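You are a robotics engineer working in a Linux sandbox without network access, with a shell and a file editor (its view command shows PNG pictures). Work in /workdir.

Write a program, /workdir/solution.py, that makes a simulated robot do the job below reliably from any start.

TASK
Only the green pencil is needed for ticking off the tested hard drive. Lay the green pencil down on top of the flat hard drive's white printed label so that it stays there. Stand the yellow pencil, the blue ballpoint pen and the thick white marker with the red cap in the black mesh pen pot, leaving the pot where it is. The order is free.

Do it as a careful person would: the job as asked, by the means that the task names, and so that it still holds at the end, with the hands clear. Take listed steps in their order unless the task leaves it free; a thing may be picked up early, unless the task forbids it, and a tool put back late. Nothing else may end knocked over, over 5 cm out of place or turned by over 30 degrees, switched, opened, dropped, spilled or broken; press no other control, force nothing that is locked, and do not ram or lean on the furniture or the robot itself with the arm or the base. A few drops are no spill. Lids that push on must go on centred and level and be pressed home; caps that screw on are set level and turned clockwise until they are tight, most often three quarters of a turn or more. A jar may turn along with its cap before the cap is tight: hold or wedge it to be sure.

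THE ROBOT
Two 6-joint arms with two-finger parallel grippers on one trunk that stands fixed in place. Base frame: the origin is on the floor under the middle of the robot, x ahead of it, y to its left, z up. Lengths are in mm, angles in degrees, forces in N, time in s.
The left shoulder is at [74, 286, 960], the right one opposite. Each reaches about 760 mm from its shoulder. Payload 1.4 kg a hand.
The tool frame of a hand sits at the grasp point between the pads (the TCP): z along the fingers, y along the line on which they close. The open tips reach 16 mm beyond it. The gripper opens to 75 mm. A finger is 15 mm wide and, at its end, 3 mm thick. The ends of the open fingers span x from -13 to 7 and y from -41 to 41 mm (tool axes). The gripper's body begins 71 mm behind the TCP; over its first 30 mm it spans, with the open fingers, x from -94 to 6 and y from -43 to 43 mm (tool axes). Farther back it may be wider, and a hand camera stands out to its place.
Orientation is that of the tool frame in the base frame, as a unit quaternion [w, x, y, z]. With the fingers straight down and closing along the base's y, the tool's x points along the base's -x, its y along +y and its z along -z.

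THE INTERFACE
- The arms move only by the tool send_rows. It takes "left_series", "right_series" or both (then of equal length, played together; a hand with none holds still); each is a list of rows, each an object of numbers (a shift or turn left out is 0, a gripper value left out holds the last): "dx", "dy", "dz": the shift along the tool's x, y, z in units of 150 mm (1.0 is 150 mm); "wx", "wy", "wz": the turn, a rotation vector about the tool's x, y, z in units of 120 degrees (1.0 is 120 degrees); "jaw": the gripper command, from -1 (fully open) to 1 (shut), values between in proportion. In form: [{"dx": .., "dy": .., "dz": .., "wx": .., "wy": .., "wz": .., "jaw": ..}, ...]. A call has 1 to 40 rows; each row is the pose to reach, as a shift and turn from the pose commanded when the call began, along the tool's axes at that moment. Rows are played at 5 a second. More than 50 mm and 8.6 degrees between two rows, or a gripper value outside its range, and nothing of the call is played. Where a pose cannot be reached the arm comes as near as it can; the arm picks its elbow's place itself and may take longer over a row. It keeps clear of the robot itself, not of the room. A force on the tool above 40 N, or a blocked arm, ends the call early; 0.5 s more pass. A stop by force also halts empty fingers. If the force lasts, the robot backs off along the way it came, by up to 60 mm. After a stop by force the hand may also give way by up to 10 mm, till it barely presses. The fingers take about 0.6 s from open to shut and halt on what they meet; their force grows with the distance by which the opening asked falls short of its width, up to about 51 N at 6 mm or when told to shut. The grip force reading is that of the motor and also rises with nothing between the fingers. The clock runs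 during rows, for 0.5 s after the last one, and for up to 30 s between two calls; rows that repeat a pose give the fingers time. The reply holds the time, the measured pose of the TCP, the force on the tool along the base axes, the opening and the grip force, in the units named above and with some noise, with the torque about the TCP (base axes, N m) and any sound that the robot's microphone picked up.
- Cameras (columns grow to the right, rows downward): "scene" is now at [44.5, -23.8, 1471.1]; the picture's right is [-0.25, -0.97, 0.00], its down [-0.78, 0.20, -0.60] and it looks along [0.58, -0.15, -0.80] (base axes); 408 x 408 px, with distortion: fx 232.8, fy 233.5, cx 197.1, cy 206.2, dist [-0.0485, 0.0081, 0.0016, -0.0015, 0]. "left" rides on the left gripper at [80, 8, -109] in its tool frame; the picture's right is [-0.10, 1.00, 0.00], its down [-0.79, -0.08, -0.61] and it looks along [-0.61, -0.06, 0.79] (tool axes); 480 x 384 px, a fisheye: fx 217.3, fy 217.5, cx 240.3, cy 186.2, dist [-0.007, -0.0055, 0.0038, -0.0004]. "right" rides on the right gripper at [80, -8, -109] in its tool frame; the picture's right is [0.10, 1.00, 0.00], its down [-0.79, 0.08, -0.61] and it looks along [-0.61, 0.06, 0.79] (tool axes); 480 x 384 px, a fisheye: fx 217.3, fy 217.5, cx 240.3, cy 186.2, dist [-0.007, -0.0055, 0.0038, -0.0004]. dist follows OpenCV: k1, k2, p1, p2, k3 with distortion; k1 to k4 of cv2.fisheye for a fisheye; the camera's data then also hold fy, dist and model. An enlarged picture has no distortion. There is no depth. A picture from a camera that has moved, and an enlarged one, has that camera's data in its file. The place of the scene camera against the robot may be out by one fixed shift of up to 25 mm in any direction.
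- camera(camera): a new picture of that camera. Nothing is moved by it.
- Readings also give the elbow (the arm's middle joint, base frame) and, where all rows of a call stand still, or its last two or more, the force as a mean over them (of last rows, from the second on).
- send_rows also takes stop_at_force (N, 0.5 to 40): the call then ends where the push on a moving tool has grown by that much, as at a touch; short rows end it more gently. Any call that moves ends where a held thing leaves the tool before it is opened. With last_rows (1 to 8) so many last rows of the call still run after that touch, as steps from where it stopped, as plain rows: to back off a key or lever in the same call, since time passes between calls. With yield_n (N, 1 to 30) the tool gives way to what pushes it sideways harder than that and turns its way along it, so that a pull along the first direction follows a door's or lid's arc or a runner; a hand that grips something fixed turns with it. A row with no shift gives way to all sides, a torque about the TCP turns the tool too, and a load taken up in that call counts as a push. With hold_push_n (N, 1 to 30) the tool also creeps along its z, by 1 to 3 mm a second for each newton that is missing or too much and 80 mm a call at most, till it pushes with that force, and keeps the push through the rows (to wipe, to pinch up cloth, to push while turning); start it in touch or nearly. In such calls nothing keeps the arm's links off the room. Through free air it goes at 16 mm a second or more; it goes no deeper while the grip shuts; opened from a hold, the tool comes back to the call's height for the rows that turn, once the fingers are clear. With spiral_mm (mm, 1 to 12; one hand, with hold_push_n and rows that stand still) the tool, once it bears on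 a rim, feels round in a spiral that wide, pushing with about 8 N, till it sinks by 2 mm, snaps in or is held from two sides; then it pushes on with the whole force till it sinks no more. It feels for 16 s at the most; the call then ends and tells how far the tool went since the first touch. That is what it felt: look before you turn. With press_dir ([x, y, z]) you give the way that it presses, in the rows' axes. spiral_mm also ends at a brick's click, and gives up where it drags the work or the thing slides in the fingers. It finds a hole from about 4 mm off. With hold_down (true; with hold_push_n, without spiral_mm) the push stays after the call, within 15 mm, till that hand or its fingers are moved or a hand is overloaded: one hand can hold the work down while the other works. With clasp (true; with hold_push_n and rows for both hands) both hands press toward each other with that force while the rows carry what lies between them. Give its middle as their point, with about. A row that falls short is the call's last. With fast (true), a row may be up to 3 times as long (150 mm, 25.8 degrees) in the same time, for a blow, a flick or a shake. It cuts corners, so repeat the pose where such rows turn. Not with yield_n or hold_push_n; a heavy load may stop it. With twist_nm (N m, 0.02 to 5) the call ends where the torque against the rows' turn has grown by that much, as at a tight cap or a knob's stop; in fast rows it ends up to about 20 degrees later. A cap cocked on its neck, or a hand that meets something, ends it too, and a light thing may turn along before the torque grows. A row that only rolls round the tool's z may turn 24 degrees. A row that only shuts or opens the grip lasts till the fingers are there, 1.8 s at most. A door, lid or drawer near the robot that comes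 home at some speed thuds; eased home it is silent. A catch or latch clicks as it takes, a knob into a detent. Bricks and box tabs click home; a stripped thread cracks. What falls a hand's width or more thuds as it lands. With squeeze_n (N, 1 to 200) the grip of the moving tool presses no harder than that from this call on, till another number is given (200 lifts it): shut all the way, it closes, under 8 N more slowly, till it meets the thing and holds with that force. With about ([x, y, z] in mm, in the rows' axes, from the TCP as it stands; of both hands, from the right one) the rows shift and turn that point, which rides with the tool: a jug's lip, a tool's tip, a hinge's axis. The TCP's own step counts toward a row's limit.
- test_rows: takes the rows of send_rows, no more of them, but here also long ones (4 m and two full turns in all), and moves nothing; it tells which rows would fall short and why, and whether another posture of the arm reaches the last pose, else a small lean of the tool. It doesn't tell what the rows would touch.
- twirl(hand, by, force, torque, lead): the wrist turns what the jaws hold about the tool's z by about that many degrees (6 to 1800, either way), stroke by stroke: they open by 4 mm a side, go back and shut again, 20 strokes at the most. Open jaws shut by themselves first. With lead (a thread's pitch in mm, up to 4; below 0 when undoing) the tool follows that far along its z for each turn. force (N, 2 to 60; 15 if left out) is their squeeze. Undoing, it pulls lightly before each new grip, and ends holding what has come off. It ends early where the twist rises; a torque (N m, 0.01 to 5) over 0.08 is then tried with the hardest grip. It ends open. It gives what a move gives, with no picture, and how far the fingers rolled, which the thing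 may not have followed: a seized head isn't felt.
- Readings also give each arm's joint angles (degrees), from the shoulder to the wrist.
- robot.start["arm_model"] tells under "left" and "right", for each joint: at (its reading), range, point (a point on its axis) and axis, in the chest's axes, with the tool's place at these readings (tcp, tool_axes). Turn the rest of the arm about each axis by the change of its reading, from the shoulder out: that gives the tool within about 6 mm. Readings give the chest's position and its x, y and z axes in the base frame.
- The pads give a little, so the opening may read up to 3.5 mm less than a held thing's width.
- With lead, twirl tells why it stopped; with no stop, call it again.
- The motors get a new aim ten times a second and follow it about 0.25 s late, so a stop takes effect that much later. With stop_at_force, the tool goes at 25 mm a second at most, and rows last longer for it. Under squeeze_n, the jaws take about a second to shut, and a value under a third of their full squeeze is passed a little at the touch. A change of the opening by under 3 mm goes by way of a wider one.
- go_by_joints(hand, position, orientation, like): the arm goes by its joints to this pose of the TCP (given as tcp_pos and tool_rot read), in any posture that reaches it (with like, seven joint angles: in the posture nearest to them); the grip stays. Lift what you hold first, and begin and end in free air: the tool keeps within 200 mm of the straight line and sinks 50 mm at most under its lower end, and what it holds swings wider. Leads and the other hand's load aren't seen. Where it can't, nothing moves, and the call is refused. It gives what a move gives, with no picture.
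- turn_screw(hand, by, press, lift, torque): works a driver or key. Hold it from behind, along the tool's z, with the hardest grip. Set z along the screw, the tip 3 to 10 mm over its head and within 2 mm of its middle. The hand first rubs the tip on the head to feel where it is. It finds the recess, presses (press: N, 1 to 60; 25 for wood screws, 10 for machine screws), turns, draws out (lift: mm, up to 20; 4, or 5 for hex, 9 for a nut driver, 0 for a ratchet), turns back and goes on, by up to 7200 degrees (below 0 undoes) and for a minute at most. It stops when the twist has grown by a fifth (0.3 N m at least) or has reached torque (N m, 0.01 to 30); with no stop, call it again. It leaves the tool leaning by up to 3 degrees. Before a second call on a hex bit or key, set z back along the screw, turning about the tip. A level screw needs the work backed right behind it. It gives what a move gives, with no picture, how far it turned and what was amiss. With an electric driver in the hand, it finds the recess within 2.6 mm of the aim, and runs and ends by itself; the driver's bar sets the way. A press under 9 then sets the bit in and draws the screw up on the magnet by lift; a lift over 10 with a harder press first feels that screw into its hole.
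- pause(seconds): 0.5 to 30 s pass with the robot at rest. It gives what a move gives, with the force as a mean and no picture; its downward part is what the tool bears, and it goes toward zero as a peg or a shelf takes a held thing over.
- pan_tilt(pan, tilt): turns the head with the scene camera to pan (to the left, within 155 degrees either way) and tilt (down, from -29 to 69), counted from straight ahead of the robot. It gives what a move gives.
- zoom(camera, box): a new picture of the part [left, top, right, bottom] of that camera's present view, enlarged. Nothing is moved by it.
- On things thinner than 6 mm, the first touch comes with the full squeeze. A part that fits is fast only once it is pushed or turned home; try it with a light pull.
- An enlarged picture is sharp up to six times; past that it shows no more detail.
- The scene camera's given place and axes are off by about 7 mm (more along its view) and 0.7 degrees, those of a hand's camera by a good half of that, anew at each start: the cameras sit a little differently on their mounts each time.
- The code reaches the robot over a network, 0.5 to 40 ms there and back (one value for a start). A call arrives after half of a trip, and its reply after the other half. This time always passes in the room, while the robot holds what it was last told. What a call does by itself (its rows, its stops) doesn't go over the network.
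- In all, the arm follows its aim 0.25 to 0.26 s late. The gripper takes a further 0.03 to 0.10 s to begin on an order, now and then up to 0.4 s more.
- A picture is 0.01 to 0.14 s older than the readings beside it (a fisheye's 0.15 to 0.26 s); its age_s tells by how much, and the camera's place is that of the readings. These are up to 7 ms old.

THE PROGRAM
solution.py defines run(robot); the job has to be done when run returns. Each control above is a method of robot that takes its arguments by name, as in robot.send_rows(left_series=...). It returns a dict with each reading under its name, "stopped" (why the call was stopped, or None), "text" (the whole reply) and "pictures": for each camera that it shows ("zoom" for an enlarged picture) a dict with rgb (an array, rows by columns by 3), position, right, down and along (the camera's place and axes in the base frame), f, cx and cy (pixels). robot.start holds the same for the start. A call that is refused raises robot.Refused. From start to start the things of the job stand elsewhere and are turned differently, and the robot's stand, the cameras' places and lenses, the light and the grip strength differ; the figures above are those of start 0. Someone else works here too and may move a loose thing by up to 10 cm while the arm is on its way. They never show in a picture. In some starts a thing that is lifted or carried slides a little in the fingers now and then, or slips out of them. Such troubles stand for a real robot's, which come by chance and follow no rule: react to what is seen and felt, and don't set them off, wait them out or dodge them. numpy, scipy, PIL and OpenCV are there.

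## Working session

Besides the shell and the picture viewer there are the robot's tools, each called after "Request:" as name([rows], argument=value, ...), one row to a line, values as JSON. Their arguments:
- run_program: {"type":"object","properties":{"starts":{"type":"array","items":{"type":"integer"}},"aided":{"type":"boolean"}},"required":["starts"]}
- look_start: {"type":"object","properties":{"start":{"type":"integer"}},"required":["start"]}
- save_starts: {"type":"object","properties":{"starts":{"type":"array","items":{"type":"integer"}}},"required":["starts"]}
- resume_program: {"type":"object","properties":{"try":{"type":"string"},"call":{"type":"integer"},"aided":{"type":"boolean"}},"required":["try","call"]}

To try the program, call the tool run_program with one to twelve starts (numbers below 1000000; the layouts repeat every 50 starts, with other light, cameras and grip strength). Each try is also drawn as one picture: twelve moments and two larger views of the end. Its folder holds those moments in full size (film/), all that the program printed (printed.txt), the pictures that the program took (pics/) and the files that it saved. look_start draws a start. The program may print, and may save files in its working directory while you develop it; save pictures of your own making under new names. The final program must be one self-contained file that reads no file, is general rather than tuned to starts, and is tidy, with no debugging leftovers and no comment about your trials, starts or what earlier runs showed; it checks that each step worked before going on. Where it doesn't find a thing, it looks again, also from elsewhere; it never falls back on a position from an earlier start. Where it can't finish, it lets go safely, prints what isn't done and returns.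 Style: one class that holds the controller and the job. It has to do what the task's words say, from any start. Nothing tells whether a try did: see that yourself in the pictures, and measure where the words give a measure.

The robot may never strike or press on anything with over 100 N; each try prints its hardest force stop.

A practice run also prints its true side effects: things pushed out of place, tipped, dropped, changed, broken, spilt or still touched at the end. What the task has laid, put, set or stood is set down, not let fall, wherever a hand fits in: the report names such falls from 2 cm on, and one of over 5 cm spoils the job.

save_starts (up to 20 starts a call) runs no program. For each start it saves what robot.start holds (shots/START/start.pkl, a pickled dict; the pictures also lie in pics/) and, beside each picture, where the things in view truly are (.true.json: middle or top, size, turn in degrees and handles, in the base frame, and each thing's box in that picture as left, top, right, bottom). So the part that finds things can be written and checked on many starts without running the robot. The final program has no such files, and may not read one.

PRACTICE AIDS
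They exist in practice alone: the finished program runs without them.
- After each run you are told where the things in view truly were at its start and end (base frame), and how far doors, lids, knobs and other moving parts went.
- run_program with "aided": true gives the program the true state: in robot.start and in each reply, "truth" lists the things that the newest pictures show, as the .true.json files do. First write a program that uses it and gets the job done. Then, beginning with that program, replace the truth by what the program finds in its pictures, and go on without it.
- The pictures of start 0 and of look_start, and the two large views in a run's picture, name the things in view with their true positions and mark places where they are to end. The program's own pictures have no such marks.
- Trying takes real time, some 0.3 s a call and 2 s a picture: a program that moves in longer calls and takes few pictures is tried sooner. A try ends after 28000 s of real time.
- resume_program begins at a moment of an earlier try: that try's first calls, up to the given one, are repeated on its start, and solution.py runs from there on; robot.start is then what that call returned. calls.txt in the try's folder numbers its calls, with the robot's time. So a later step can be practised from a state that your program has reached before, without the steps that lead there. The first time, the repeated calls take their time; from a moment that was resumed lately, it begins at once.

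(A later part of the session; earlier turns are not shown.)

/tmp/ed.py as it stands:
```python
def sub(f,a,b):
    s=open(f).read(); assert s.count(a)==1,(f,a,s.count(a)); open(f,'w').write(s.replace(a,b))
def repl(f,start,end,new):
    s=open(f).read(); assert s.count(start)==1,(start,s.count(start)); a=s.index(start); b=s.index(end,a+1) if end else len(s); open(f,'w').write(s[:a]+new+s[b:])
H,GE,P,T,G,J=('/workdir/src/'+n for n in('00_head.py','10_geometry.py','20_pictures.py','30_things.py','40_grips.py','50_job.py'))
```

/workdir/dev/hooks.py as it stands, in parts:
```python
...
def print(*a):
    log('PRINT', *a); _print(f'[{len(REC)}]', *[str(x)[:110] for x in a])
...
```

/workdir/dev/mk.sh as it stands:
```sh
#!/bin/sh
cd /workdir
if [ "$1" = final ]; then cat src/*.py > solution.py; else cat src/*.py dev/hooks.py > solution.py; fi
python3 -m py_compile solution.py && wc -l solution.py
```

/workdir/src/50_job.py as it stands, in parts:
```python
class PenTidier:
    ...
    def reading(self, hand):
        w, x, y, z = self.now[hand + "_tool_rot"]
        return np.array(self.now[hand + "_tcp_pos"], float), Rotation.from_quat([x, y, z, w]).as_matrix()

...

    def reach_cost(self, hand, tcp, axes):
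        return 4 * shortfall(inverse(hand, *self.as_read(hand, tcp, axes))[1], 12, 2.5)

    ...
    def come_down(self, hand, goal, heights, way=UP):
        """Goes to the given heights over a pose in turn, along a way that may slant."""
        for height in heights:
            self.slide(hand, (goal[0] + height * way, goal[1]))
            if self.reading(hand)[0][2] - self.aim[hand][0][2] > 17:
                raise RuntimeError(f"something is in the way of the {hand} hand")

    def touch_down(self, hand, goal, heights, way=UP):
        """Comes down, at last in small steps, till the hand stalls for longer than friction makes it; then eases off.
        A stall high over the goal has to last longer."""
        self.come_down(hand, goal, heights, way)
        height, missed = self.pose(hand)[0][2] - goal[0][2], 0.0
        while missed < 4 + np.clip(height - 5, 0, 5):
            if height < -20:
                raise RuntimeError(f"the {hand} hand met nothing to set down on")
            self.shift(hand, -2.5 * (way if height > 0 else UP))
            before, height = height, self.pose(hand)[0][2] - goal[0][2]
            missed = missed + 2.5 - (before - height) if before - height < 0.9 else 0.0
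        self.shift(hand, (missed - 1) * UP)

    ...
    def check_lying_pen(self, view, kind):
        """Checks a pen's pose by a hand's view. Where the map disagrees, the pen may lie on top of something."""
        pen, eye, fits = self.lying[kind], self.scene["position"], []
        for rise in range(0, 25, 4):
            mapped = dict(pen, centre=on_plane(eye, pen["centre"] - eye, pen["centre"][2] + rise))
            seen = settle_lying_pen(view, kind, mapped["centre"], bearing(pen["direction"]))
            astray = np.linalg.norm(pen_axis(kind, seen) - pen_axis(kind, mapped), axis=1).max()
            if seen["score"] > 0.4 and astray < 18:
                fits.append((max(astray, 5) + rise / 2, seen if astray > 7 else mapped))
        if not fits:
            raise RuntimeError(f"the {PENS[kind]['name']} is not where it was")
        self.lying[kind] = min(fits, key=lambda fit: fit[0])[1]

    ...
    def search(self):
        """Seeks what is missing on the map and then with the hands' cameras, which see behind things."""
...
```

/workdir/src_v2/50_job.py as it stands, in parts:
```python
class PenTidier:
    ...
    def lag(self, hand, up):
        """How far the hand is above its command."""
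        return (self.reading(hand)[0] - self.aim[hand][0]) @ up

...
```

Request:
resume_program(try="040_start250", call=45)

```text
start 250: the program ran to its end; ended at 875 s after 522 calls; force stops 0; side effects: none; picture: runs/041_start250/film.png
truly, at the start (base frame, mm): pencil middle [415.0, -151.0, 764.0], turned 88.0 degrees; hard drive middle [597.0, -298.0, 764.0], turned 80.0 degrees; pencil middle [433.0, 26.0, 764.0], turned -63.0 degrees; pot of pens top [571.0, 38.0, 764.0], turned 174.0 degrees; pen middle [505.0, -141.0, 765.0], turned 154.0 degrees; marker pen middle [580.0, 158.0, 769.0], turned 16.0 degrees; pen middle [558.0, 64.0, 835.0], turned -66.0 degrees; pen middle [582.0, 12.0, 835.0], turned 110.0 degrees; pen pot middle [571.0, 38.0, 809.0], turned 174.0 degrees; memory module middle [696.0, 162.0, 765.0], turned -90.0 degrees; antistatic tray middle [715.0, 160.0, 767.0], turned -90.0 degrees
truly, at the end (base frame, mm): pencil middle [593.0, -293.0, 772.0], turned 66.0 degrees; hard drive middle [593.0, -295.0, 764.0], turned 81.0 degrees; pencil middle [586.0, 65.0, 850.0], turned 71.0 degrees; pot of pens top [571.0, 38.0, 764.0], turned 174.0 degrees; pen middle [595.0, 48.0, 833.0], turned -148.0 degrees; marker pen middle [556.0, 30.0, 831.0], turned 49.0 degrees; cleaning swab middle [685.0, 412.0, 763.0], turned -87.0 degrees; flux remover beaker middle [785.0, 402.0, 823.0], turned -90.0 degrees
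truly, parts that move: brass wool slides from 0 (shut) to 11 (open) mm: -0 at the start, -0 to -0 on the way, -0 at the end; memory test key slides from 0 (shut) to 2 (open) mm: -0 at the start, -0 to -0 on the way, -0 at the end; first contact spring slides from 0 (shut) to 2 (open) mm: -0 at the start, -0 to -0 on the way, -0 at the end; second contact spring slides from 0 (shut) to 2 (open) mm: -0 at the start, -0 to -0 on the way, -0 at the end; clone key slides from 0 (shut) to 2 (open) mm: -0 at the start, -0 to -0 on the way, -0 at the end; drive dock switch turns from -12 (shut) to 12 (open) degrees: -12 at the start, -12 to -12 on the way, -12 at the end; first control key slides from 0 (shut) to 3 (open) mm: -0 at the start, -0 to -0 on the way, -0 at the end
[48] Trying again: the left hand has lost the blue ballpoint pen
[77] Trying again: no way to reach the blue ballpoint pen
[96] Trying again: no way to reach the blue ballpoint pen
[115] Trying again: no way to reach the blue ballpoint pen
[134] Trying again: no way to reach the blue ballpoint pen
[522] Done.
```

```bash
cd /workdir && cut -c1-200 runs/041_start250/log.txt | grep -v "  look\|survey" | head -120
```

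```text
[14] mount left [2.8 2.2 5.5]
[15] mount right [-3.7 -1.9 -3.3]
[22] standing red 0.84 19@124>31@114 8deg ; black 0.39 20@-68>31@-68 7deg 
[24] PLAN blue left 1 pitch -38.0 restage skew 0 7s
[27]   seen blue 0.88 [ 9.4 -0.3  0. ] 0.7
[27]   seen blue 0.87 [ 5.7 -0.1  0. ] 0.7
[27]   lying blue [711.6 165.4 769. ]
[46] touch [ 9.8 -3.3  6.3] [-0.6 -3.3 -0. ] F [-3.5, 0.5, 2.2] lag 15.2
[47] grip 9.0 24.7
[48] STOP stopped in row 9 (left hand): the held thing left the tool; the commanded pose is now the measured one
[48] PRINT Trying again: the left hand has lost the blue ballpoint pen
[72] standing black 0.39 20@-68>31@-68 7deg ; red 0.78 19@124>31@114 8deg 
[74] NO PLAN blue
[76]   seen blue 0.74 [ -6.9 -16.1   0. ] 1.2
[76]   seen blue 0.74 [ -5.8 -11.3   0. ] 1.0
[76]   lying blue [682.7 169.7 777. ]
[77] NO PLAN blue
[77] PRINT Trying again: no way to reach the blue ballpoint pen
[93] NO PLAN blue
[95]   seen blue 0.74 [ -6.5 -16.    0. ] 1.7
[95]   seen blue 0.74 [ -6.  -11.4   0. ] 1.4
[95]   lying blue [682.6 169.6 777. ]
[96] NO PLAN blue
[96] PRINT Trying again: no way to reach the blue ballpoint pen
[112] NO PLAN blue
[114]   seen blue 0.76 [ -3.5 -13.1   0. ] 1.3
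[114]   seen blue 0.75 [-2.9 -9.3  0. ] 1.3
[114]   lying blue [685.  161.9 769. ]
[115] NO PLAN blue
[115] PRINT Trying again: no way to reach the blue ballpoint pen
[131] NO PLAN blue
[133]   seen blue 0.75 [ -2.7 -12.3   0. ] 1.2
[133]   seen blue 0.74 [-3.2 -8.4  0. ] 1.0
[133]   lying blue [684.2 170.1 773. ]
[134] NO PLAN blue
[134] PRINT Trying again: no way to reach the blue ballpoint pen
[150] PLAN marker left -1 pitch -10.0 restage skew 0 6s
[153]   seen marker 0.81 [-1.8 -1.   0. ] 0.1
[153]   lying marker [587.3 160.8 769. ]
[163] touch [-1.1  0.1  1. ] [-0.   0.2  0.2] F [-4.5, 1.0, 3.1] lag 8.3
[164] grip 16.0 24.6
[180] touch [ 0.4  0.9 -0.8] [ 0.2 -0.2  0.2] F [1.9, -1.3, 3.4] lag 9.4
[195] PLAN marker left 1 pitch 10.0  skew 0 4s
[198]   seen marker 0.87 [-3.4 -5.   0. ] 0.0
[198]   lying marker [549.  211.7 769. ]
[208] touch [ 0.3 -1.   1.2] [ 0.1 -0.1  0. ] F [-0.1, 1.3, 2.4] lag 8.5
[209] grip 16.2 22.0
[210]   insertion cost 0.4 gap 11 az 32 tilt 81 way [-0. -0.  1.]
[224] held marker 0.47 [0.37, 0.45, 0.39, 0.48] shift [12.2 -3.  -4.9] 2.6deg 
[224]   insertion cost 1.3 gap 11 az 32 tilt 79 way [-0. -0.  1.]
[244] touch [ 1.6 -0.2 -3.1] [-0.3 -0.7  0.3] F [-0.4, 1.0, 1.5] lag 8.0
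[244]   release marker 17@-145>20@-149 2deg 
[267] standing black 0.39 20@-68>31@-68 7deg ; red 0.76 19@124>31@114 8deg ; marker 0.64 17@-145>20@-149 2deg 
[269] PLAN yellow right -1 pitch 10.0  skew 0 3s
[272]   seen yellow 0.87 [ 3.5 -4.1  0. ] 0.3
[272]   seen yellow 0.83 [ 5.2 -3.5  0. ] 0.4
[272]   lying yellow [433.6  26.9 763.8]
[287] touch [3.  2.8 0.1] [ 0.4 -1.3 -0. ] F [0.4, -0.5, 3.8] lag 9.8
[288] grip 6.3 46.6
[289]   insertion cost 1.7 gap 9 az 44 tilt 74 way [0. 0. 1.]
[298] held yellow 0.57 [0.68, 0.11, 0.64] shift [-5.3 -5.8  4.4] 2.2deg 
[298]   insertion cost 3.4 gap 6 az 44 tilt 76 way [0. 0. 1.]
[319] touch [ 2.9  1.3 -3.9] [ 0.7 -1.2 -0.1] F [-0.1, 0.6, 1.6] lag 11.0
[319]   release yellow 24@47>31@50 4deg 
[342] standing black 0.39 20@-68>31@-68 7deg ; red 0.78 19@124>31@114 8deg ; marker 0.66 17@-145>20@-149 2deg ; yellow 0.65 20@53>31@59 7deg 
[344] PLAN green right 1 pitch 20.0  skew 0 0s
[347]   seen green 0.83 [0.9 0.2 0. ] 0.2
[347]   seen green 0.81 [2.8 1.3 0. ] 0.3
[347]   lying green [ 414.9 -149.2  763.8]
[359] touch [ 0.   1.5 -2.7] [0.2 0.3 0.2] F [-0.3, -0.4, 4.2] lag 6.5
[360] grip 5.9 26.9
[364]   seen label -0.29 [1.5 0.5 0. ] 0.42
[377] touch [ 2.2 -0.4 -4.1] [ 0.2 -0.4 -0.4] F [-0.4, -0.4, 2.5] lag 10.0
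[392] PLAN blue left 1 pitch -45.0 restage skew 0 5s
[395]   seen blue 0.75 [23.1  0.9  0. ] 0.9
[395]   seen blue 0.75 [19.7  1.1  0. ] 0.6
[395]   lying blue [679.1 168.6 781. ]
[420] touch [  5.5  -3.4 -17.2] [-0.2 -1.7  0.1] F [-1.2, 0.3, 2.7] lag 12.3
[421] grip 8.4 32.4
[437] touch [ 1.4 -0.7 -0.6] [-0.2 -0.5  0. ] F [-0.1, 1.1, 3.8] lag 12.3
[452] PLAN blue left 1 pitch 0.0  skew 0 2s
[455]   seen blue 0.87 [-0.6 -0.3  0. ] -1.2
[455]   seen blue 0.86 [ 1.2 -0.3  0. ] -1.4
[455]   lying blue [522.3 176.  765. ]
[467] touch [ 0.5 -0.5 -0.7] [ 0.  -0.4 -0.4] F [-3.0, -0.7, 2.7] lag 10.3
[468] grip 10.9 22.6
[469]   insertion cost 8.6 gap 1 az 26 tilt 76 way [0.1 0.1 1. ]
[480] held blue 0.62 [0.78, 0.76, 0.36] shift [ 11.9   4.3 -12.8] 2.5deg 
[480]   insertion cost 8.2 gap 2 az 20 tilt 74 way [0.1 0.  1. ]
[497] touch [ 2.7 -1.6  7.4] [-1.  -1.3  0.4] F [0.3, 1.0, 1.6] lag 11.3
[497]   release blue 8@-28>27@11 13deg 
[520] standing black 0.39 20@-68>31@-68 7deg ; red 0.77 19@124>31@114 8deg ; blue 0.62 11@11>31@26 12deg ; marker 0.62 17@-145>20@-149 2deg ; yellow 0.62 20@53>31@59 7deg 
[522] PRINT Done.
```

```bash
cd /workdir && grep "\] touch" runs/0{15,16,17,29,32,40,41}_*/log.txt | python -c "
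import sys,re,numpy as np
A=[];L=[]
for l in sys.stdin:
    m=re.search(r'touch \[(.*?)\] \[(.*?)\] F \[(.*?)\] lag ([-\d.]+)',l); d=np.array(m[1].split(),float); F=np.array(m[3].split(','),float)
    A.append((d[2],float(m[4]),F[2])); L.append(l.strip()[5:])
A=np.array(A); print(len(A)); print(np.percentile(A,[0,1,5,25,50,75,95,99,100],axis=0).round(1))
for i in np.argsort(A[:,1])[:22]: print(L[i])
print()
for i in np.argsort(-A[:,0])[:12]: print(L[i])
"
```

```text
727
[[-17.2  -7.4  -1.8]
 [ -8.6   0.8  -0.7]
 [ -5.7   3.6   0.6]
 [ -2.8   6.5   1.8]
 [ -1.3   7.9   2.6]
 [  0.    9.    3.2]
 [  2.8  10.9   4. ]
 [  6.1  12.3   5. ]
 [ 19.1  15.2   6. ]]
016_start105/log.txt:[359] touch [ 1.5  2.1 19.1] [ 0.4 -0.8  0.2] F [1.1, 0.1, -1.5] lag -7.4
040_start250/log.txt:[40] touch [ 1.7 -2.6  7.9] [-1.2 -0.7  0.1] F [-1.8, 1.7, -0.9] lag -2.5
040_start288/log.txt:[204] touch [-1.6  1.3 -8.1] [-0.2  0.   0. ] F [-0.2, -0.9, -0.7] lag -1.6
016_start118/log.txt:[239] touch [ 1.4  0.9 -5.2] [-0.5 -0.7 -0.1] F [-1.4, 0.4, -0.3] lag -1.2
017_start123/log.txt:[257] touch [ 1.1 -0.  -5.2] [-0.2 -0.6  0.2] F [-0.6, -0.5, 0.8] lag -0.1
040_start252/log.txt:[231] touch [ 1.8 -0.4 -1.1] [-0.1 -0.8 -0. ] F [-1.6, 0.5, 0.5] lag 0.0
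016_start103/log.txt:[141] touch [ 1.1 -0.1 -5.7] [ 0.1 -0.4  0.2] F [-2.6, 0.1, 1.9] lag 0.2
015_start20/log.txt:[241] touch [-0.3  0.2 -8.7] [-0.3 -0.6  0. ] F [-1.2, -0.1, -0.4] lag 0.6
016_start108/log.txt:[154] touch [ 1.5 -0.5 -0.5] [-0.6 -0.9 -0.1] F [-0.8, -0.1, 0.2] lag 1.3
015_start28/log.txt:[299] touch [1.1 0.1 0.4] [-0.2  0.2 -0. ] F [-0.1, -0.4, 2.1] lag 1.3
015_start29/log.txt:[204] touch [ 1.5 -0.7 -5.7] [-0.5 -0.9 -0.1] F [-0.3, 0.5, -1.5] lag 1.6
015_start25/log.txt:[189] touch [-0.9  1.1 -1.9] [ 0.  -0.8 -0. ] F [0.4, -1.3, -1.5] lag 1.6
017_start17/log.txt:[143] touch [-1.1  0.5 -1.1] [ 0.2  0.3 -0. ] F [0.2, 0.7, 0.8] lag 2.0
040_start257/log.txt:[314] touch [ 1.5 -0.2 -5.7] [-0.4 -0.8 -0. ] F [0.1, -1.0, 0.6] lag 2.0
016_start107/log.txt:[241] touch [ 1.2  0.1 -5.7] [-0.3 -0.9 -0.1] F [0.5, -0.3, -0.4] lag 2.2
029_start207/log.txt:[186] touch [-0.7  0.9 -2.8] [-0.1 -0.1  0.1] F [-1.8, 1.5, 0.2] lag 2.2
015_start26/log.txt:[237] touch [-0.1 -0.  -3.5] [-0.  -0.4  0. ] F [-0.3, 0.4, 2.4] lag 2.4
029_start226/log.txt:[233] touch [ 0.1  0.2 -5.5] [ 0.1 -0.7  0.1] F [-1.6, 0.8, -0.5] lag 2.4
017_start123/log.txt:[446] touch [-0.1 -0.  -4.8] [-0.3 -0.   0.3] F [-2.6, -0.5, 1.8] lag 2.6
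015_start19/log.txt:[136] touch [ 0.3  0.  -4.5] [-0.2 -1.2 -0. ] F [0.5, -1.0, 0.8] lag 2.7
032_start39/log.txt:[199] touch [ 1.6  0.5 -2.1] [ 0.2 -0.8 -0. ] F [-0.4, -1.2, 1.6] lag 2.7
015_start17/log.txt:[192] touch [ 1.3  0.1 -3.9] [-0.1 -1.  -0.2] F [-3.0, -0.2, 2.4] lag 2.7

016_start105/log.txt:[359] touch [ 1.5  2.1 19.1] [ 0.4 -0.8  0.2] F [1.1, 0.1, -1.5] lag -7.4
032_start34/log.txt:[247] touch [ 3.8 -3.6 10.2] [-0.8 -0.7 -0.1] F [1.4, -1.0, 0.6] lag 6.3
040_start250/log.txt:[40] touch [ 1.7 -2.6  7.9] [-1.2 -0.7  0.1] F [-1.8, 1.7, -0.9] lag -2.5
041_start250/log.txt:[497] touch [ 2.7 -1.6  7.4] [-1.  -1.3  0.4] F [0.3, 1.0, 1.6] lag 11.3
040_start282/log.txt:[258] touch [-0.  -1.2  7.3] [-0.4 -2.3 -0.2] F [1.8, 1.0, 1.0] lag 8.4
017_start162/log.txt:[125] touch [ 0.5 -1.5  6.9] [-0.9 -0.4  0.3] F [-0.3, 1.4, 0.5] lag 3.2
041_start250/log.txt:[46] touch [ 9.8 -3.3  6.3] [-0.6 -3.3 -0. ] F [-3.5, 0.5, 2.2] lag 15.2
040_start282/log.txt:[117] touch [-0.2 -1.4  6.1] [-0.  -0.8 -0.2] F [-2.1, 0.5, 2.3] lag 9.5
040_start252/log.txt:[51] touch [-0.9  0.4  6. ] [ 0.2 -0.2  0.2] F [-1.2, -0.4, 3.5] lag 7.9
016_start105/log.txt:[251] touch [1.6 0.2 5. ] [ 0.  -0.6  0.1] F [0.3, -0.2, 1.4] lag 8.6
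040_start250/log.txt:[189] touch [ 0.5 -0.1  4.7] [-0.   0.   0.2] F [-2.1, -0.1, 1.2] lag 9.6
040_start282/log.txt:[159] touch [4.2 1.9 4.6] [ 0.3 -1.   0. ] F [-4.8, -1.2, 3.3] lag 6.5
```

```bash
cd /workdir && python - <<'E'
exec(open('/tmp/ed.py').read())
sub(J,'''    def reach_cost(self, hand, tcp, axes):''','''    def lag(self, hand):
        """How far a hand has stayed above its command."""
        return self.reading(hand)[0][2] - self.aim[hand][0][2]

    def reach_cost(self, hand, tcp, axes):''')
sub(J,"if self.reading(hand)[0][2] - self.aim[hand][0][2] > 17:","if self.lag(hand) > 17:")
sub(J,'''        A stall high over the goal has to last longer."""''','''        A stall high over the goal has to last longer, and till the command lies well below the hand."""''')
sub(J,'''        while missed < 4 + np.clip(height - 5, 0, 5):
            if height < -20:''','''        while missed < 4 + np.clip(height - 5, 0, 5) or height > 3 and self.lag(hand) < 10:
            if height < -24:''')
sub(J,"for rise in range(0, 25, 4):","for rise in (0, 4, 8, 12, 16):")
E
dev/mk.sh
```

```text
1653 solution.py
```

Request:
run_program(starts=[300,305,334,332,326,335,336,337,330,331,313,321])

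```text
start 300: the program ran to its end; ended at 570 s after 392 calls; force stops 0; side effects: none; picture: runs/042_start300/film.png
truly, at the start (base frame, mm): pencil middle [415.0, -151.0, 764.0], turned 88.0 degrees; hard drive middle [597.0, -298.0, 764.0], turned 80.0 degrees; pencil middle [433.0, 26.0, 764.0], turned -63.0 degrees; pen middle [505.0, -141.0, 765.0], turned 154.0 degrees; marker pen middle [580.0, 158.0, 769.0], turned 16.0 degrees; pen middle [558.0, 64.0, 835.0], turned -66.0 degrees; pen middle [582.0, 12.0, 835.0], turned 110.0 degrees; pen pot middle [571.0, 38.0, 809.0], turned 174.0 degrees
truly, at the end (base frame, mm): pencil middle [595.0, -292.0, 772.0], turned 72.0 degrees; hard drive middle [593.0, -296.0, 764.0], turned 80.0 degrees; pencil middle [585.0, 65.0, 849.0], turned -96.0 degrees; pot of pens top [572.0, 38.0, 764.0], turned 175.0 degrees; pen middle [596.0, 40.0, 833.0], turned -165.0 degrees; marker pen middle [555.0, 28.0, 831.0], turned 38.0 degrees; cleaning swab middle [685.0, 412.0, 763.0], turned -87.0 degrees; flux remover beaker middle [785.0, 402.0, 823.0], turned -90.0 degrees
truly, parts that move: memory test key slides from 0 (shut) to 2 (open) mm: -0 at the start, -0 to -0 on the way, -0 at the end; brass wool slides from 0 (shut) to 11 (open) mm: -0 at the start, -0 to -0 on the way, -0 at the end; clone key slides from 0 (shut) to 2 (open) mm: -0 at the start, -0 to -0 on the way, -0 at the end; drive dock switch turns from -12 (shut) to 12 (open) degrees: -12 at the start, -12 to -12 on the way, -12 at the end; first contact spring slides from 0 (shut) to 2 (open) mm: -0 at the start, -0 to -0 on the way, -0 at the end; second contact spring slides from 0 (shut) to 2 (open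) mm: -0 at the start, -0 to -0 on the way, -0 at the end; first control key slides from 0 (shut) to 3 (open) mm: -0 at the start, -0 to -0 on the way, -0 at the end
[392] Done.

start 305: the program ran to its end; ended at 588 s after 396 calls; force stops 0; side effects: none; picture: runs/042_start305/film.png
truly, at the start (base frame, mm): pencil middle [604.0, -232.0, 764.0], turned 13.0 degrees; hard drive middle [680.0, -53.0, 764.0], turned -82.0 degrees; pencil middle [494.0, 68.0, 764.0], turned -59.0 degrees; pot of pens top [659.0, 75.0, 764.0], turned -69.0 degrees; pen middle [565.0, -23.0, 765.0], turned -90.0 degrees; marker pen middle [599.0, 236.0, 769.0], turned 57.0 degrees; pen middle [642.0, 52.0, 835.0], turned 51.0 degrees; pen pot middle [659.0, 75.0, 809.0], turned -69.0 degrees; pen middle [677.0, 96.0, 835.0], turned -133.0 degrees; laptop fan wheel middle [549.0, -655.0, 785.0], turned to 0.0 degrees (shut 0.0, open 360.0)
truly, at the end (base frame, mm): pencil middle [681.0, -55.0, 772.0], turned 22.0 degrees; hard drive middle [680.0, -54.0, 764.0], turned -82.0 degrees; pencil middle [691.0, 73.0, 850.0], turned -179.0 degrees; pot of pens top [659.0, 75.0, 764.0], turned -69.0 degrees; pen middle [668.0, 52.0, 834.0], turned 100.0 degrees; marker pen middle [652.0, 85.0, 831.0], turned -59.0 degrees; battery lock slider middle [509.0, -631.0, 791.0], slid to 0.0 (shut 0.0, open 3.0); laptop fan wheel middle [549.0, -655.0, 785.0], turned to 0.0 degrees (shut 0.0, open 360.0); caddy screw middle [642.0, -632.0, 790.0], turned to 0.0 degrees (shut 0.0, open 720.0); solder reel middle [688.0, -568.0, 793.0], turned -90.0 degrees
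truly, parts that move: laptop fan wheel turns from 0 (shut) to 360 (open) degrees: 0 at the start, 0 to 0 on the way, 0 at the end; battery lock slider slides from 0 (shut) to 3 (open) mm: 0 at the start, 0 to 0 on the way, 0 at the end; caddy screw turns from 0 (shut) to 720 (open) degrees: 0 at the start, 0 to 0 on the way, 0 at the end; memory test key slides from 0 (shut) to 2 (open) mm: -0 at the start, -0 to -0 on the way, -0 at the end; second contact spring slides from 0 (shut) to 2 (open) mm: -0 at the start, -0 to -0 on the way, -0 at the end; first contact spring slides from 0 (shut) to 2 (open) mm: -0 at the start, -0 to -0 on the way, -0 at the end; space key slides from 0 (shut) to 3 (open) mm: -0 at the start, -0 to -0 on the way, -0 at the end; first control key slides from 0 (shut) to 3 (open) mm: -0 at the start, -0 to -0 on the way, -0 at the end
[396] Done.

start 334: the program ran to its end; ended at 827 s after 563 calls; force stops 0; side effects: none; picture: runs/042_start334/film.png
truly, at the start (base frame, mm): pencil middle [480.0, -293.0, 764.0], turned -77.0 degrees; hard drive middle [673.0, -145.0, 764.0], turned -80.0 degrees; pencil middle [473.0, -7.0, 764.0], turned 79.0 degrees; pot of pens top [576.0, 105.0, 764.0], turned 82.0 degrees; pen middle [607.0, -15.0, 765.0], turned 129.0 degrees; marker pen middle [579.0, 310.0, 769.0], turned 106.0 degrees; pen middle [550.0, 95.0, 835.0], turned 18.0 degrees; pen middle [602.0, 117.0, 835.0], turned -158.0 degrees; pen pot middle [576.0, 105.0, 809.0], turned 82.0 degrees; laptop fan wheel middle [549.0, -654.0, 785.0], turned to 0.0 degrees (shut 0.0, open 360.0)
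truly, at the end (base frame, mm): pencil middle [678.0, -149.0, 772.0], turned 6.0 degrees; hard drive middle [672.0, -145.0, 764.0], turned -80.0 degrees; pencil middle [572.0, 135.0, 849.0], turned -44.0 degrees; pot of pens top [576.0, 105.0, 764.0], turned 82.0 degrees; pen middle [574.0, 81.0, 832.0], turned 65.0 degrees; marker pen middle [569.0, 120.0, 831.0], turned -86.0 degrees; laptop fan wheel middle [549.0, -654.0, 785.0], turned to 0.0 degrees (shut 0.0, open 360.0)
truly, parts that move: laptop fan wheel turns from 0 (shut) to 360 (open) degrees: 0 at the start, 0 to 0 on the way, 0 at the end; battery lock slider slides from 0 (shut) to 3 (open) mm: 0 at the start, 0 to 0 on the way, 0 at the end; memory test key slides from 0 (shut) to 2 (open) mm: -0 at the start, -0 to -0 on the way, -0 at the end; second contact spring slides from 0 (shut) to 2 (open) mm: -0 at the start, -0 to -0 on the way, -0 at the end; first contact spring slides from 0 (shut) to 2 (open) mm: -0 at the start, -0 to -0 on the way, -0 at the end; first control key slides from 0 (shut) to 3 (open) mm: -0 at the start, -0 to -0 on the way, -0 at the end; caddy screw turns from 0 (shut) to 720 (open) degrees: 0 at the start, 0 to 0 on the way, 0 at the end; brass wool slides from 0 (shut) to 11 (open) mm: -0 at the start, -0 to -0 on the way, -0 at the end
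[243] Trying again: the left hand has missed the yellow pencil
[285] Trying again: the left hand has missed the yellow pencil
[322] Trying again: the left hand has missed the yellow pencil
[355] Trying again: the right hand has lost the yellow pencil
[563] Done.

start 332: the program ran to its end; ended at 493 s after 328 calls; force stops 0; side effects: none; picture: runs/042_start332/film.png
truly, at the start (base frame, mm): pencil middle [501.0, -83.0, 764.0], turned -76.0 degrees; hard drive middle [661.0, -227.0, 764.0], turned 86.0 degrees; pencil middle [504.0, 211.0, 764.0], turned 140.0 degrees; pot of pens top [670.0, 71.0, 764.0], turned -169.0 degrees; pen middle [592.0, -91.0, 765.0], turned 89.0 degrees; marker pen middle [599.0, 368.0, 769.0], turned -52.0 degrees; pen middle [650.0, 92.0, 835.0], turned -49.0 degrees; pen pot middle [670.0, 71.0, 809.0], turned -169.0 degrees; pen middle [688.0, 49.0, 835.0], turned 127.0 degrees; laptop fan wheel middle [549.0, -605.0, 785.0], turned to 0.0 degrees (shut 0.0, open 360.0); memory module middle [746.0, 262.0, 765.0], turned -90.0 degrees
truly, at the end (base frame, mm): pencil middle [664.0, -225.0, 772.0], turned -139.0 degrees; hard drive middle [661.0, -227.0, 764.0], turned 86.0 degrees; pencil middle [699.0, 85.0, 850.0], turned -154.0 degrees; pot of pens top [671.0, 71.0, 764.0], turned -169.0 degrees; pen middle [681.0, 94.0, 832.0], turned -118.0 degrees; marker pen middle [662.0, 56.0, 831.0], turned 11.0 degrees; battery lock slider middle [509.0, -581.0, 791.0], slid to 0.0 (shut 0.0, open 3.0); laptop fan wheel middle [549.0, -605.0, 785.0], turned to 0.0 degrees (shut 0.0, open 360.0); solder reel middle [688.0, -518.0, 793.0], turned -90.0 degrees
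truly, parts that move: laptop fan wheel turns from 0 (shut) to 360 (open) degrees: 0 at the start, 0 to 0 on the way, 0 at the end; battery lock slider slides from 0 (shut) to 3 (open) mm: 0 at the start, 0 to 0 on the way, 0 at the end; caddy screw turns from 0 (shut) to 720 (open) degrees: 0 at the start, 0 to 0 on the way, 0 at the end; memory test key slides from 0 (shut) to 2 (open) mm: -0 at the start, -0 to -0 on the way, -0 at the end; first contact spring slides from 0 (shut) to 2 (open) mm: -0 at the start, -0 to -0 on the way, -0 at the end; second contact spring slides from 0 (shut) to 2 (open) mm: -0 at the start, -0 to -0 on the way, -0 at the end; clone key slides from 0 (shut) to 2 (open) mm: -0 at the start, -0 to -0 on the way, -0 at the end; drive dock switch turns from -12 (shut) to 12 (open) degrees: -12 at the start, -12 to -12 on the way, -12 at the end
[328] Done.

start 326: the program ran to its end; ended at 675 s after 468 calls; force stops 0; side effects: none; picture: runs/042_start326/film.png
truly, at the start (base frame, mm): pencil middle [497.0, -325.0, 764.0], turned -4.0 degrees; hard drive middle [548.0, -237.0, 764.0], turned -164.0 degrees; pencil middle [434.0, 31.0, 764.0], turned -82.0 degrees; pot of pens top [525.0, 49.0, 764.0], turned -73.0 degrees; pen middle [566.0, -70.0, 765.0], turned 169.0 degrees; marker pen middle [536.0, 301.0, 769.0], turned -156.0 degrees; pen middle [506.0, 27.0, 835.0], turned 47.0 degrees; pen middle [545.0, 69.0, 835.0], turned -137.0 degrees; pen pot middle [525.0, 49.0, 809.0], turned -73.0 degrees; laptop fan wheel middle [499.0, -704.0, 785.0], turned to 0.0 degrees (shut 0.0, open 360.0); memory module middle [696.0, 162.0, 765.0], turned -90.0 degrees; solder reel middle [638.0,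 -618.0, 793.0], turned -90.0 degrees
truly, at the end (base frame, mm): pencil middle [603.0, -239.0, 772.0], turned -158.0 degrees; hard drive middle [607.0, -238.0, 764.0], turned -166.0 degrees; pencil middle [534.0, 18.0, 849.0], turned -83.0 degrees; pot of pens top [525.0, 49.0, 764.0], turned -73.0 degrees; pen middle [546.0, 39.0, 833.0], turned 154.0 degrees; marker pen middle [518.0, 64.0, 831.0], turned -1.0 degrees; dust brush middle [674.0, -442.0, 765.0], turned 90.0 degrees; solder reel middle [638.0, -618.0, 793.0], turned -90.0 degrees
truly, parts that move: laptop fan wheel turns from 0 (shut) to 360 (open) degrees: 0 at the start, 0 to 0 on the way, 0 at the end; caddy screw turns from 0 (shut) to 720 (open) degrees: 0 at the start, 0 to 0 on the way, 0 at the end; memory test key slides from 0 (shut) to 2 (open) mm: -0 at the start, -0 to -0 on the way, -0 at the end; first contact spring slides from 0 (shut) to 2 (open) mm: -0 at the start, -0 to -0 on the way, -0 at the end; brass wool slides from 0 (shut) to 11 (open) mm: -0 at the start, -0 to -0 on the way, -0 at the end; second contact spring slides from 0 (shut) to 2 (open) mm: -0 at the start, -0 to -0 on the way, -0 at the end; alt key slides from 0 (shut) to 3 (open) mm: -0 at the start, -0 to -0 on the way, -0 at the end
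[468] Done.

start 335: the program ran to its end; ended at 509 s after 330 calls; force stops 0; side effects: none; picture: runs/042_start335/film.png
truly, at the start (base frame, mm): pencil middle [417.0, -159.0, 764.0], turned -41.0 degrees; hard drive middle [576.0, -173.0, 764.0], turned 95.0 degrees; pencil middle [396.0, 104.0, 764.0], turned 120.0 degrees; pot of pens top [567.0, 116.0, 764.0], turned 76.0 degrees; pen middle [527.0, -22.0, 765.0], turned -141.0 degrees; marker pen middle [471.0, 334.0, 769.0], turned -143.0 degrees; pen middle [540.0, 109.0, 835.0], turned 12.0 degrees; pen pot middle [567.0, 116.0, 809.0], turned 76.0 degrees; pen middle [594.0, 125.0, 835.0], turned -164.0 degrees; laptop fan wheel middle [449.0, -604.0, 785.0], turned to 0.0 degrees (shut 0.0, open 360.0); memory module middle [646.0, 262.0, 765.0], turned -90.0 degrees; solder reel middle [588.0, -518.0, 793.0], turned -90.0 degrees; antistatic tray middle [665.0, 260.0, 767.0], turned -90.0 degrees; memory module middle [443.0, -740.0, 782.0], turned -96.0 degrees; memory module middle [453.0, -741.0, 786.0], turned -96.0 degrees; memory module middle [684.0, 256.0, 765.0], turned -90.0 degrees
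truly, at the end (base frame, mm): pencil middle [577.0, -170.0, 772.0], turned -92.0 degrees; hard drive middle [576.0, -173.0, 764.0], turned 95.0 degrees; pencil middle [571.0, 93.0, 838.0], turned 47.0 degrees; pot of pens top [568.0, 115.0, 764.0], turned 77.0 degrees; pen middle [561.0, 105.0, 825.0], turned 22.0 degrees; marker pen middle [565.0, 133.0, 831.0], turned -78.0 degrees; battery lock slider middle [409.0, -581.0, 791.0], slid to 0.0 (shut 0.0, open 3.0); caddy screw middle [542.0, -582.0, 790.0], turned to 0.0 degrees (shut 0.0, open 720.0); solder reel middle [588.0, -518.0, 793.0], turned -90.0 degrees; laptop fan wheel middle [449.0, -604.0, 785.0], turned to 0.0 degrees (shut 0.0, open 360.0); cleaning swab middle [635.0, 512.0, 763.0], turned -87.0 degrees; caddy screw middle [605.0, -589.0, 790.0], turned to 0.0 degrees (shut 0.0, open 720.0); flux remover beaker middle [735.0, 502.0, 823.0], turned -90.0 degrees; green circuit board middle [666.0, 398.0, 765.0], turned -71.0 degrees; alt key middle [668.0, -469.0, 776.0], slid to -0.0 (shut 0.0, open 3.0); menu key middle [671.0, -446.0, 776.0], slid to -0.0 (shut 0.0, open 3.0)
truly, parts that move: laptop fan wheel turns from 0 (shut) to 360 (open) degrees: 0 at the start, 0 to 0 on the way, 0 at the end; laptop lid turns from 0 (shut) to 130 (open) degrees: -0 at the start, -0 to -0 on the way, -0 at the end; alt key slides from 0 (shut) to 3 (open) mm: -0 at the start, -0 to -0 on the way, -0 at the end; menu key slides from 0 (shut) to 3 (open) mm: -0 at the start, -0 to -0 on the way, -0 at the end; first control key slides from 0 (shut) to 3 (open) mm: -0 at the start, -0 to -0 on the way, -0 at the end; caddy screw turns from 0 (shut) to 720 (open) degrees: 0 at the start, 0 to 0 on the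 way, 0 at the end; caddy screw turns from 0 (shut) to 720 (open) degrees: 0 at the start, 0 to 0 on the way, 0 at the end; battery lock slider slides from 0 (shut) to 3 (open) mm: 0 at the start, 0 to 0 on the way, 0 at the end
[330] Done.

start 336: the program ran to its end; ended at 560 s after 360 calls; force stops 0; side effects: none; picture: runs/042_start336/film.png
truly, at the start (base frame, mm): pencil middle [482.0, -231.0, 764.0], turned -60.0 degrees; hard drive middle [631.0, -207.0, 764.0], turned -79.0 degrees; pencil middle [405.0, 29.0, 764.0], turned -89.0 degrees; pot of pens top [599.0, 171.0, 764.0], turned -20.0 degrees; pen middle [539.0, -27.0, 765.0], turned -58.0 degrees; marker pen middle [540.0, 261.0, 769.0], turned 2.0 degrees; pen middle [605.0, 143.0, 835.0], turned 100.0 degrees; pen middle [595.0, 199.0, 835.0], turned -84.0 degrees; pen pot middle [599.0, 171.0, 809.0], turned -20.0 degrees; laptop fan wheel middle [499.0, -654.0, 785.0], turned to 0.0 degrees (shut 0.0, open 360.0); memory module middle [696.0, 212.0, 765.0], turned -90.0 degrees; solder reel middle [638.0, -568.0, 793.0], turned -90.0 degrees
truly, at the end (base frame, mm): pencil middle [629.0, -213.0, 772.0], turned -57.0 degrees; hard drive middle [630.0, -208.0, 764.0], turned -79.0 degrees; pencil middle [623.0, 152.0, 849.0], turned 145.0 degrees; pen middle [625.0, 172.0, 833.0], turned 171.0 degrees; marker pen middle [583.0, 170.0, 831.0], turned -40.0 degrees; solder reel middle [638.0, -568.0, 793.0], turned -90.0 degrees; caddy screw middle [592.0, -632.0, 790.0], turned to 0.0 degrees (shut 0.0, open 720.0); laptop fan wheel middle [499.0, -654.0, 785.0], turned to 0.0 degrees (shut 0.0, open 360.0); dust brush middle [674.0, -392.0, 765.0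], turned 90.0 degrees; pen middle [595.0, 199.0, 835.0], turned -84.0 degrees; caddy screw middle [655.0, -639.0, 790.0], turned to 0.0 degrees (shut 0.0, open 720.0)
truly, parts that move: laptop fan wheel turns from 0 (shut) to 360 (open) degrees: 0 at the start, 0 to 0 on the way, 0 at the end; first control key slides from 0 (shut) to 3 (open) mm: -0 at the start, -0 to -0 on the way, -0 at the end; caddy screw turns from 0 (shut) to 720 (open) degrees: 0 at the start, 0 to 0 on the way, 0 at the end; caddy screw turns from 0 (shut) to 720 (open) degrees: 0 at the start, 0 to 0 on the way, 0 at the end; menu key slides from 0 (shut) to 3 (open) mm: -0 at the start, -0 to -0 on the way, -0 at the end; memory test key slides from 0 (shut) to 2 (open) mm: -0 at the start, -0 to -0 on the way, -0 at the end; second contact spring slides from 0 (shut) to 2 (open) mm: -0 at the start, -0 to -0 on the way, -0 at the end; first contact spring slides from 0 (shut) to 2 (open) mm: -0 at the start, -0 to -0 on the way, -0 at the end
[360] Done.

start 337: the program ran to its end; ended at 510 s after 332 calls; force stops 0; side effects: none; picture: runs/042_start337/film.png
truly, at the start (base frame, mm): pencil middle [444.0, -206.0, 764.0], turned 46.0 degrees; hard drive middle [620.0, -170.0, 764.0], turned 95.0 degrees; pencil middle [448.0, 22.0, 764.0], turned -113.0 degrees; pot of pens top [641.0, 73.0, 764.0], turned 153.0 degrees; pen middle [581.0, -54.0, 765.0], turned -167.0 degrees; marker pen middle [582.0, 271.0, 769.0], turned 104.0 degrees; pen middle [642.0, 45.0, 835.0], turned 89.0 degrees; pen pot middle [641.0, 73.0, 809.0], turned 153.0 degrees
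truly, at the end (base frame, mm): pencil middle [621.0, -165.0, 772.0], turned 43.0 degrees; hard drive middle [619.0, -170.0, 764.0], turned 95.0 degrees; pencil middle [618.0, 96.0, 849.0], turned -40.0 degrees; pot of pens top [640.0, 75.0, 764.0], turned 151.0 degrees; pen middle [665.0, 77.0, 833.0], turned -180.0 degrees; marker pen middle [622.0, 70.0, 831.0], turned -42.0 degrees; battery lock slider middle [459.0, -631.0, 791.0], slid to 0.0 (shut 0.0, open 3.0); solder reel middle [638.0, -568.0, 793.0], turned -90.0 degrees; caddy screw middle [592.0, -632.0, 790.0], turned to 0.0 degrees (shut 0.0, open 720.0); laptop fan wheel middle [499.0, -654.0, 785.0], turned to 0.0 degrees (shut 0.0, open 360.0); dust brush middle [674.0, -392.0, 765.0], turned 90.0 degrees
truly, parts that move: laptop fan wheel turns from 0 (shut) to 360 (open) degrees: 0 at the start, 0 to 0 on the way, 0 at the end; battery lock slider slides from 0 (shut) to 3 (open) mm: 0 at the start, 0 to 0 on the way, 0 at the end; caddy screw turns from 0 (shut) to 720 (open) degrees: 0 at the start, 0 to 0 on the way, 0 at the end; memory test key slides from 0 (shut) to 2 (open) mm: -0 at the start, -0 to -0 on the way, -0 at the end; brass wool slides from 0 (shut) to 11 (open) mm: -0 at the start, -0 to -0 on the way, -0 at the end; first contact spring slides from 0 (shut) to 2 (open) mm: -0 at the start, -0 to -0 on the way, -0 at the end; second contact spring slides from 0 (shut) to 2 (open) mm: -0 at the start, -0 to -0 on the way, -0 at the end; drive dock switch turns from -12 (shut) to 12 (open) degrees: -12 at the start, -12 to -12 on the way, -12 at the end
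[332] Done.

start 330: the program ran to its end; ended at 561 s after 385 calls; force stops 0; side effects: none; picture: runs/042_start330/film.png
truly, at the start (base frame, mm): pencil middle [620.0, -59.0, 764.0], turned -99.0 degrees; hard drive middle [644.0, -246.0, 764.0], turned -59.0 degrees; pencil middle [529.0, 218.0, 764.0], turned -29.0 degrees; pot of pens top [612.0, 100.0, 764.0], turned 77.0 degrees; pen middle [537.0, 20.0, 765.0], turned 88.0 degrees; marker pen middle [629.0, 334.0, 769.0], turned 157.0 degrees; pen middle [585.0, 92.0, 835.0], turned 13.0 degrees; pen pot middle [612.0, 100.0, 809.0], turned 77.0 degrees; pen middle [639.0, 110.0, 835.0], turned -163.0 degrees
truly, at the end (base frame, mm): pencil middle [644.0, -253.0, 772.0], turned 145.0 degrees; hard drive middle [644.0, -246.0, 764.0], turned -59.0 degrees; pencil middle [636.0, 78.0, 850.0], turned 136.0 degrees; pot of pens top [612.0, 100.0, 764.0], turned 77.0 degrees; pen middle [608.0, 77.0, 832.0], turned 80.0 degrees; marker pen middle [606.0, 119.0, 831.0], turned -84.0 degrees; battery lock slider middle [509.0, -631.0, 791.0], slid to 0.0 (shut 0.0, open 3.0); laptop fan wheel middle [549.0, -655.0, 785.0], turned to 0.0 degrees (shut 0.0, open 360.0)
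truly, parts that move: laptop fan wheel turns from 0 (shut) to 360 (open) degrees: 0 at the start, 0 to 0 on the way, 0 at the end; battery lock slider slides from 0 (shut) to 3 (open) mm: 0 at the start, 0 to 0 on the way, 0 at the end; memory test key slides from 0 (shut) to 2 (open) mm: -0 at the start, -0 to -0 on the way, -0 at the end; second contact spring slides from 0 (shut) to 2 (open) mm: -0 at the start, -0 to -0 on the way, -0 at the end; first contact spring slides from 0 (shut) to 2 (open) mm: -0 at the start, -0 to -0 on the way, -0 at the end; drive dock switch turns from -12 (shut) to 12 (open) degrees: -12 at the start, -12 to -12 on the way, -12 at the end; clone key slides from 0 (shut) to 2 (open) mm: -0 at the start, -0 to -0 on the way, -0 at the end; brass wool slides from 0 (shut) to 11 (open) mm: -0 at the start, -0 to -0 on the way, -0 at the end
[385] Done.

start 331: the program ran to its end; ended at 563 s after 380 calls; force stops 0; side effects: none; picture: runs/042_start331/film.png
truly, at the start (base frame, mm): pencil middle [518.0, -351.0, 764.0], turned -154.0 degrees; hard drive middle [625.0, -228.0, 764.0], turned -134.0 degrees; pencil middle [419.0, -61.0, 764.0], turned -93.0 degrees; pot of pens top [662.0, -65.0, 764.0], turned 75.0 degrees; pen middle [485.0, -214.0, 765.0], turned 29.0 degrees; marker pen middle [589.0, 123.0, 769.0], turned -4.0 degrees; laptop fan wheel middle [499.0, -704.0, 785.0], turned to 0.0 degrees (shut 0.0, open 360.0); pen middle [635.0, -72.0, 835.0], turned 11.0 degrees; pen pot middle [662.0, -65.0, 809.0], turned 75.0 degrees
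truly, at the end (base frame, mm): pencil middle [620.0, -231.0, 772.0], turned -143.0 degrees; hard drive middle [624.0, -228.0, 764.0], turned -134.0 degrees; pencil middle [663.0, -87.0, 838.0], turned 43.0 degrees; pot of pens top [662.0, -65.0, 764.0], turned 75.0 degrees; pen middle [646.0, -81.0, 832.0], turned 44.0 degrees; marker pen middle [660.0, -43.0, 831.0], turned -58.0 degrees
truly, parts that move: laptop fan wheel turns from 0 (shut) to 360 (open) degrees: 0 at the start, 0 to 0 on the way, 0 at the end; first contact spring slides from 0 (shut) to 2 (open) mm: -0 at the start, -0 to -0 on the way, -0 at the end; memory test key slides from 0 (shut) to 2 (open) mm: -0 at the start, -0 to -0 on the way, -0 at the end; second contact spring slides from 0 (shut) to 2 (open) mm: -0 at the start, -0 to -0 on the way, -0 at the end; brass wool slides from 0 (shut) to 11 (open) mm: -0 at the start, -0 to -0 on the way, -0 at the end; drive dock switch turns from -12 (shut) to 12 (open) degrees: -12 at the start, -12 to -12 on the way, -12 at the end; clone key slides from 0 (shut) to 2 (open) mm: -0 at the start, -0 to -0 on the way, -0 at the end; first control key slides from 0 (shut) to 3 (open) mm: -0 at the start, -0 to -0 on the way, -0 at the end
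[380] Done.

start 313: the program ran to its end; ended at 597 s after 406 calls; force stops 0; side effects: none; picture: runs/042_start313/film.png
truly, at the start (base frame, mm): pencil middle [468.0, -203.0, 764.0], turned -144.0 degrees; hard drive middle [593.0, -46.0, 764.0], turned 113.0 degrees; pencil middle [451.0, 230.0, 764.0], turned -115.0 degrees; pot of pens top [611.0, 129.0, 764.0], turned 67.0 degrees; pen middle [505.0, 39.0, 765.0], turned -82.0 degrees; marker pen middle [495.0, 381.0, 769.0], turned -167.0 degrees; pen middle [583.0, 126.0, 835.0], turned 3.0 degrees; pen pot middle [611.0, 129.0, 809.0], turned 67.0 degrees; pen middle [639.0, 134.0, 835.0], turned -173.0 degrees; laptop fan wheel middle [499.0, -604.0, 785.0], turned to 0.0 degrees (shut 0.0, open 360.0); memory module middle [696.0, 262.0, 765.0], turned -90.0 degrees; solder reel middle [638.0, -518.0, 793.0], turned -90.0 degrees; memory module middle [493.0, -740.0, 782.0], turned -96.0 degrees; antistatic tray middle [715.0, 260.0, 767.0], turned -90.0 degrees; memory module middle [503.0, -741.0, 786.0], turned -96.0 degrees; drive caddy middle [616.0, -644.0, 785.0], turned -96.0 degrees
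truly, at the end (base frame, mm): pencil middle [592.0, -41.0, 772.0], turned -149.0 degrees; hard drive middle [593.0, -46.0, 764.0], turned 113.0 degrees; pencil middle [606.0, 156.0, 844.0], turned -43.0 degrees; pot of pens top [611.0, 129.0, 764.0], turned 67.0 degrees; pen middle [599.0, 148.0, 832.0], turned -44.0 degrees; marker pen middle [615.0, 110.0, 831.0], turned 76.0 degrees; battery lock slider middle [459.0, -581.0, 791.0], slid to 0.0 (shut 0.0, open 3.0); laptop fan wheel middle [499.0, -604.0, 785.0], turned to 0.0 degrees (shut 0.0, open 360.0); caddy screw middle [592.0, -582.0, 790.0], turned to 0.0 degrees (shut 0.0, open 720.0); solder reel middle [638.0, -518.0, 793.0], turned -90.0 degrees; cleaning swab middle [685.0, 512.0, 763.0], turned -87.0 degrees
truly, parts that move: laptop fan wheel turns from 0 (shut) to 360 (open) degrees: 0 at the start, 0 to 0 on the way, 0 at the end; battery lock slider slides from 0 (shut) to 3 (open) mm: 0 at the start, 0 to 0 on the way, 0 at the end; caddy screw turns from 0 (shut) to 720 (open) degrees: 0 at the start, 0 to 0 on the way, 0 at the end; caddy screw turns from 0 (shut) to 720 (open) degrees: 0 at the start, 0 to 0 on the way, 0 at the end; caddy screw turns from 0 (shut) to 720 (open) degrees: 0 at the start, 0 to 0 on the way, 0 at the end; memory test key slides from 0 (shut) to 2 (open) mm: -0 at the start, -0 to -0 on the way, -0 at the end; first contact spring slides from 0 (shut) to 2 (open) mm: -0 at the start, -0 to -0 on the way, -0 at the end; second contact spring slides from 0 (shut) to 2 (open) mm: -0 at the start, -0 to -0 on the way, -0 at the end
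[291] Trying again: something is in the way of the left hand
[406] Done.

start 321: the program ran to its end; ended at 468 s after 300 calls; force stops 0; side effects: none; picture: runs/042_start321/film.png
truly, at the start (base frame, mm): pencil middle [378.0, -218.0, 764.0], turned -66.0 degrees; hard drive middle [520.0, -232.0, 764.0], turned 85.0 degrees; pencil middle [376.0, 126.0, 764.0], turned -91.0 degrees; pot of pens top [580.0, 36.0, 764.0], turned 109.0 degrees; pen middle [462.0, -68.0, 765.0], turned 100.0 degrees; marker pen middle [459.0, 202.0, 769.0], turned -90.0 degrees; pen middle [561.0, 15.0, 835.0], turned 45.0 degrees; pen middle [598.0, 58.0, 835.0], turned -131.0 degrees; pen pot middle [580.0, 36.0, 809.0], turned 109.0 degrees; dust brush middle [624.0, -392.0, 765.0], turned 90.0 degrees; rechargeable cell middle [666.0, -86.0, 767.0], turned -82.0 degrees; rechargeable cell middle [678.0, -119.0, 767.0], turned -113.0 degrees; blue power board middle [680.0, -330.0, 779.0], turned -90.0 degrees; board holder middle [680.0, -330.0, 770.0], turned -90.0 degrees; memory module middle [646.0, 212.0, 765.0], turned -90.0 degrees; iron cord middle [720.0, -205.0, 771.0]
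truly, at the end (base frame, mm): pencil middle [518.0, -229.0, 772.0], turned 85.0 degrees; hard drive middle [520.0, -232.0, 764.0], turned 85.0 degrees; pencil middle [590.0, 6.0, 850.0], turned 92.0 degrees; pen middle [604.0, 29.0, 834.0], turned 158.0 degrees; marker pen middle [568.0, 48.0, 831.0], turned -49.0 degrees; cleaning swab middle [635.0, 462.0, 763.0], turned -87.0 degrees; flux remover beaker middle [735.0, 452.0, 823.0], turned -90.0 degrees; green circuit board middle [666.0, 348.0, 765.0], turned -71.0 degrees; solder reel middle [588.0, -568.0, 793.0], turned -90.0 degrees; caddy screw middle [542.0, -632.0, 790.0], turned to 0.0 degrees (shut 0.0, open 720.0); laptop fan wheel middle [449.0, -654.0, 785.0], turned to 0.0 degrees (shut 0.0, open 360.0)
truly, parts that move: battery lock slider slides from 0 (shut) to 3 (open) mm: 0 at the start, 0 to 0 on the way, 0 at the end; laptop fan wheel turns from 0 (shut) to 360 (open) degrees: 0 at the start, 0 to 0 on the way, 0 at the end; caddy screw turns from 0 (shut) to 720 (open) degrees: 0 at the start, 0 to 0 on the way, 0 at the end; memory test key slides from 0 (shut) to 2 (open) mm: -0 at the start, -0 to -0 on the way, -0 at the end; first contact spring slides from 0 (shut) to 2 (open) mm: -0 at the start, -0 to -0 on the way, -0 at the end; second contact spring slides from 0 (shut) to 2 (open) mm: -0 at the start, -0 to -0 on the way, -0 at the end; brass wool slides from 0 (shut) to 11 (open) mm: -0 at the start, -0 to -0 on the way, -0 at the end; drive dock switch turns from -12 (shut) to 12 (open) degrees: -12 at the start, -12 to -12 on the way, -12 at the end
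[300] Done.
```

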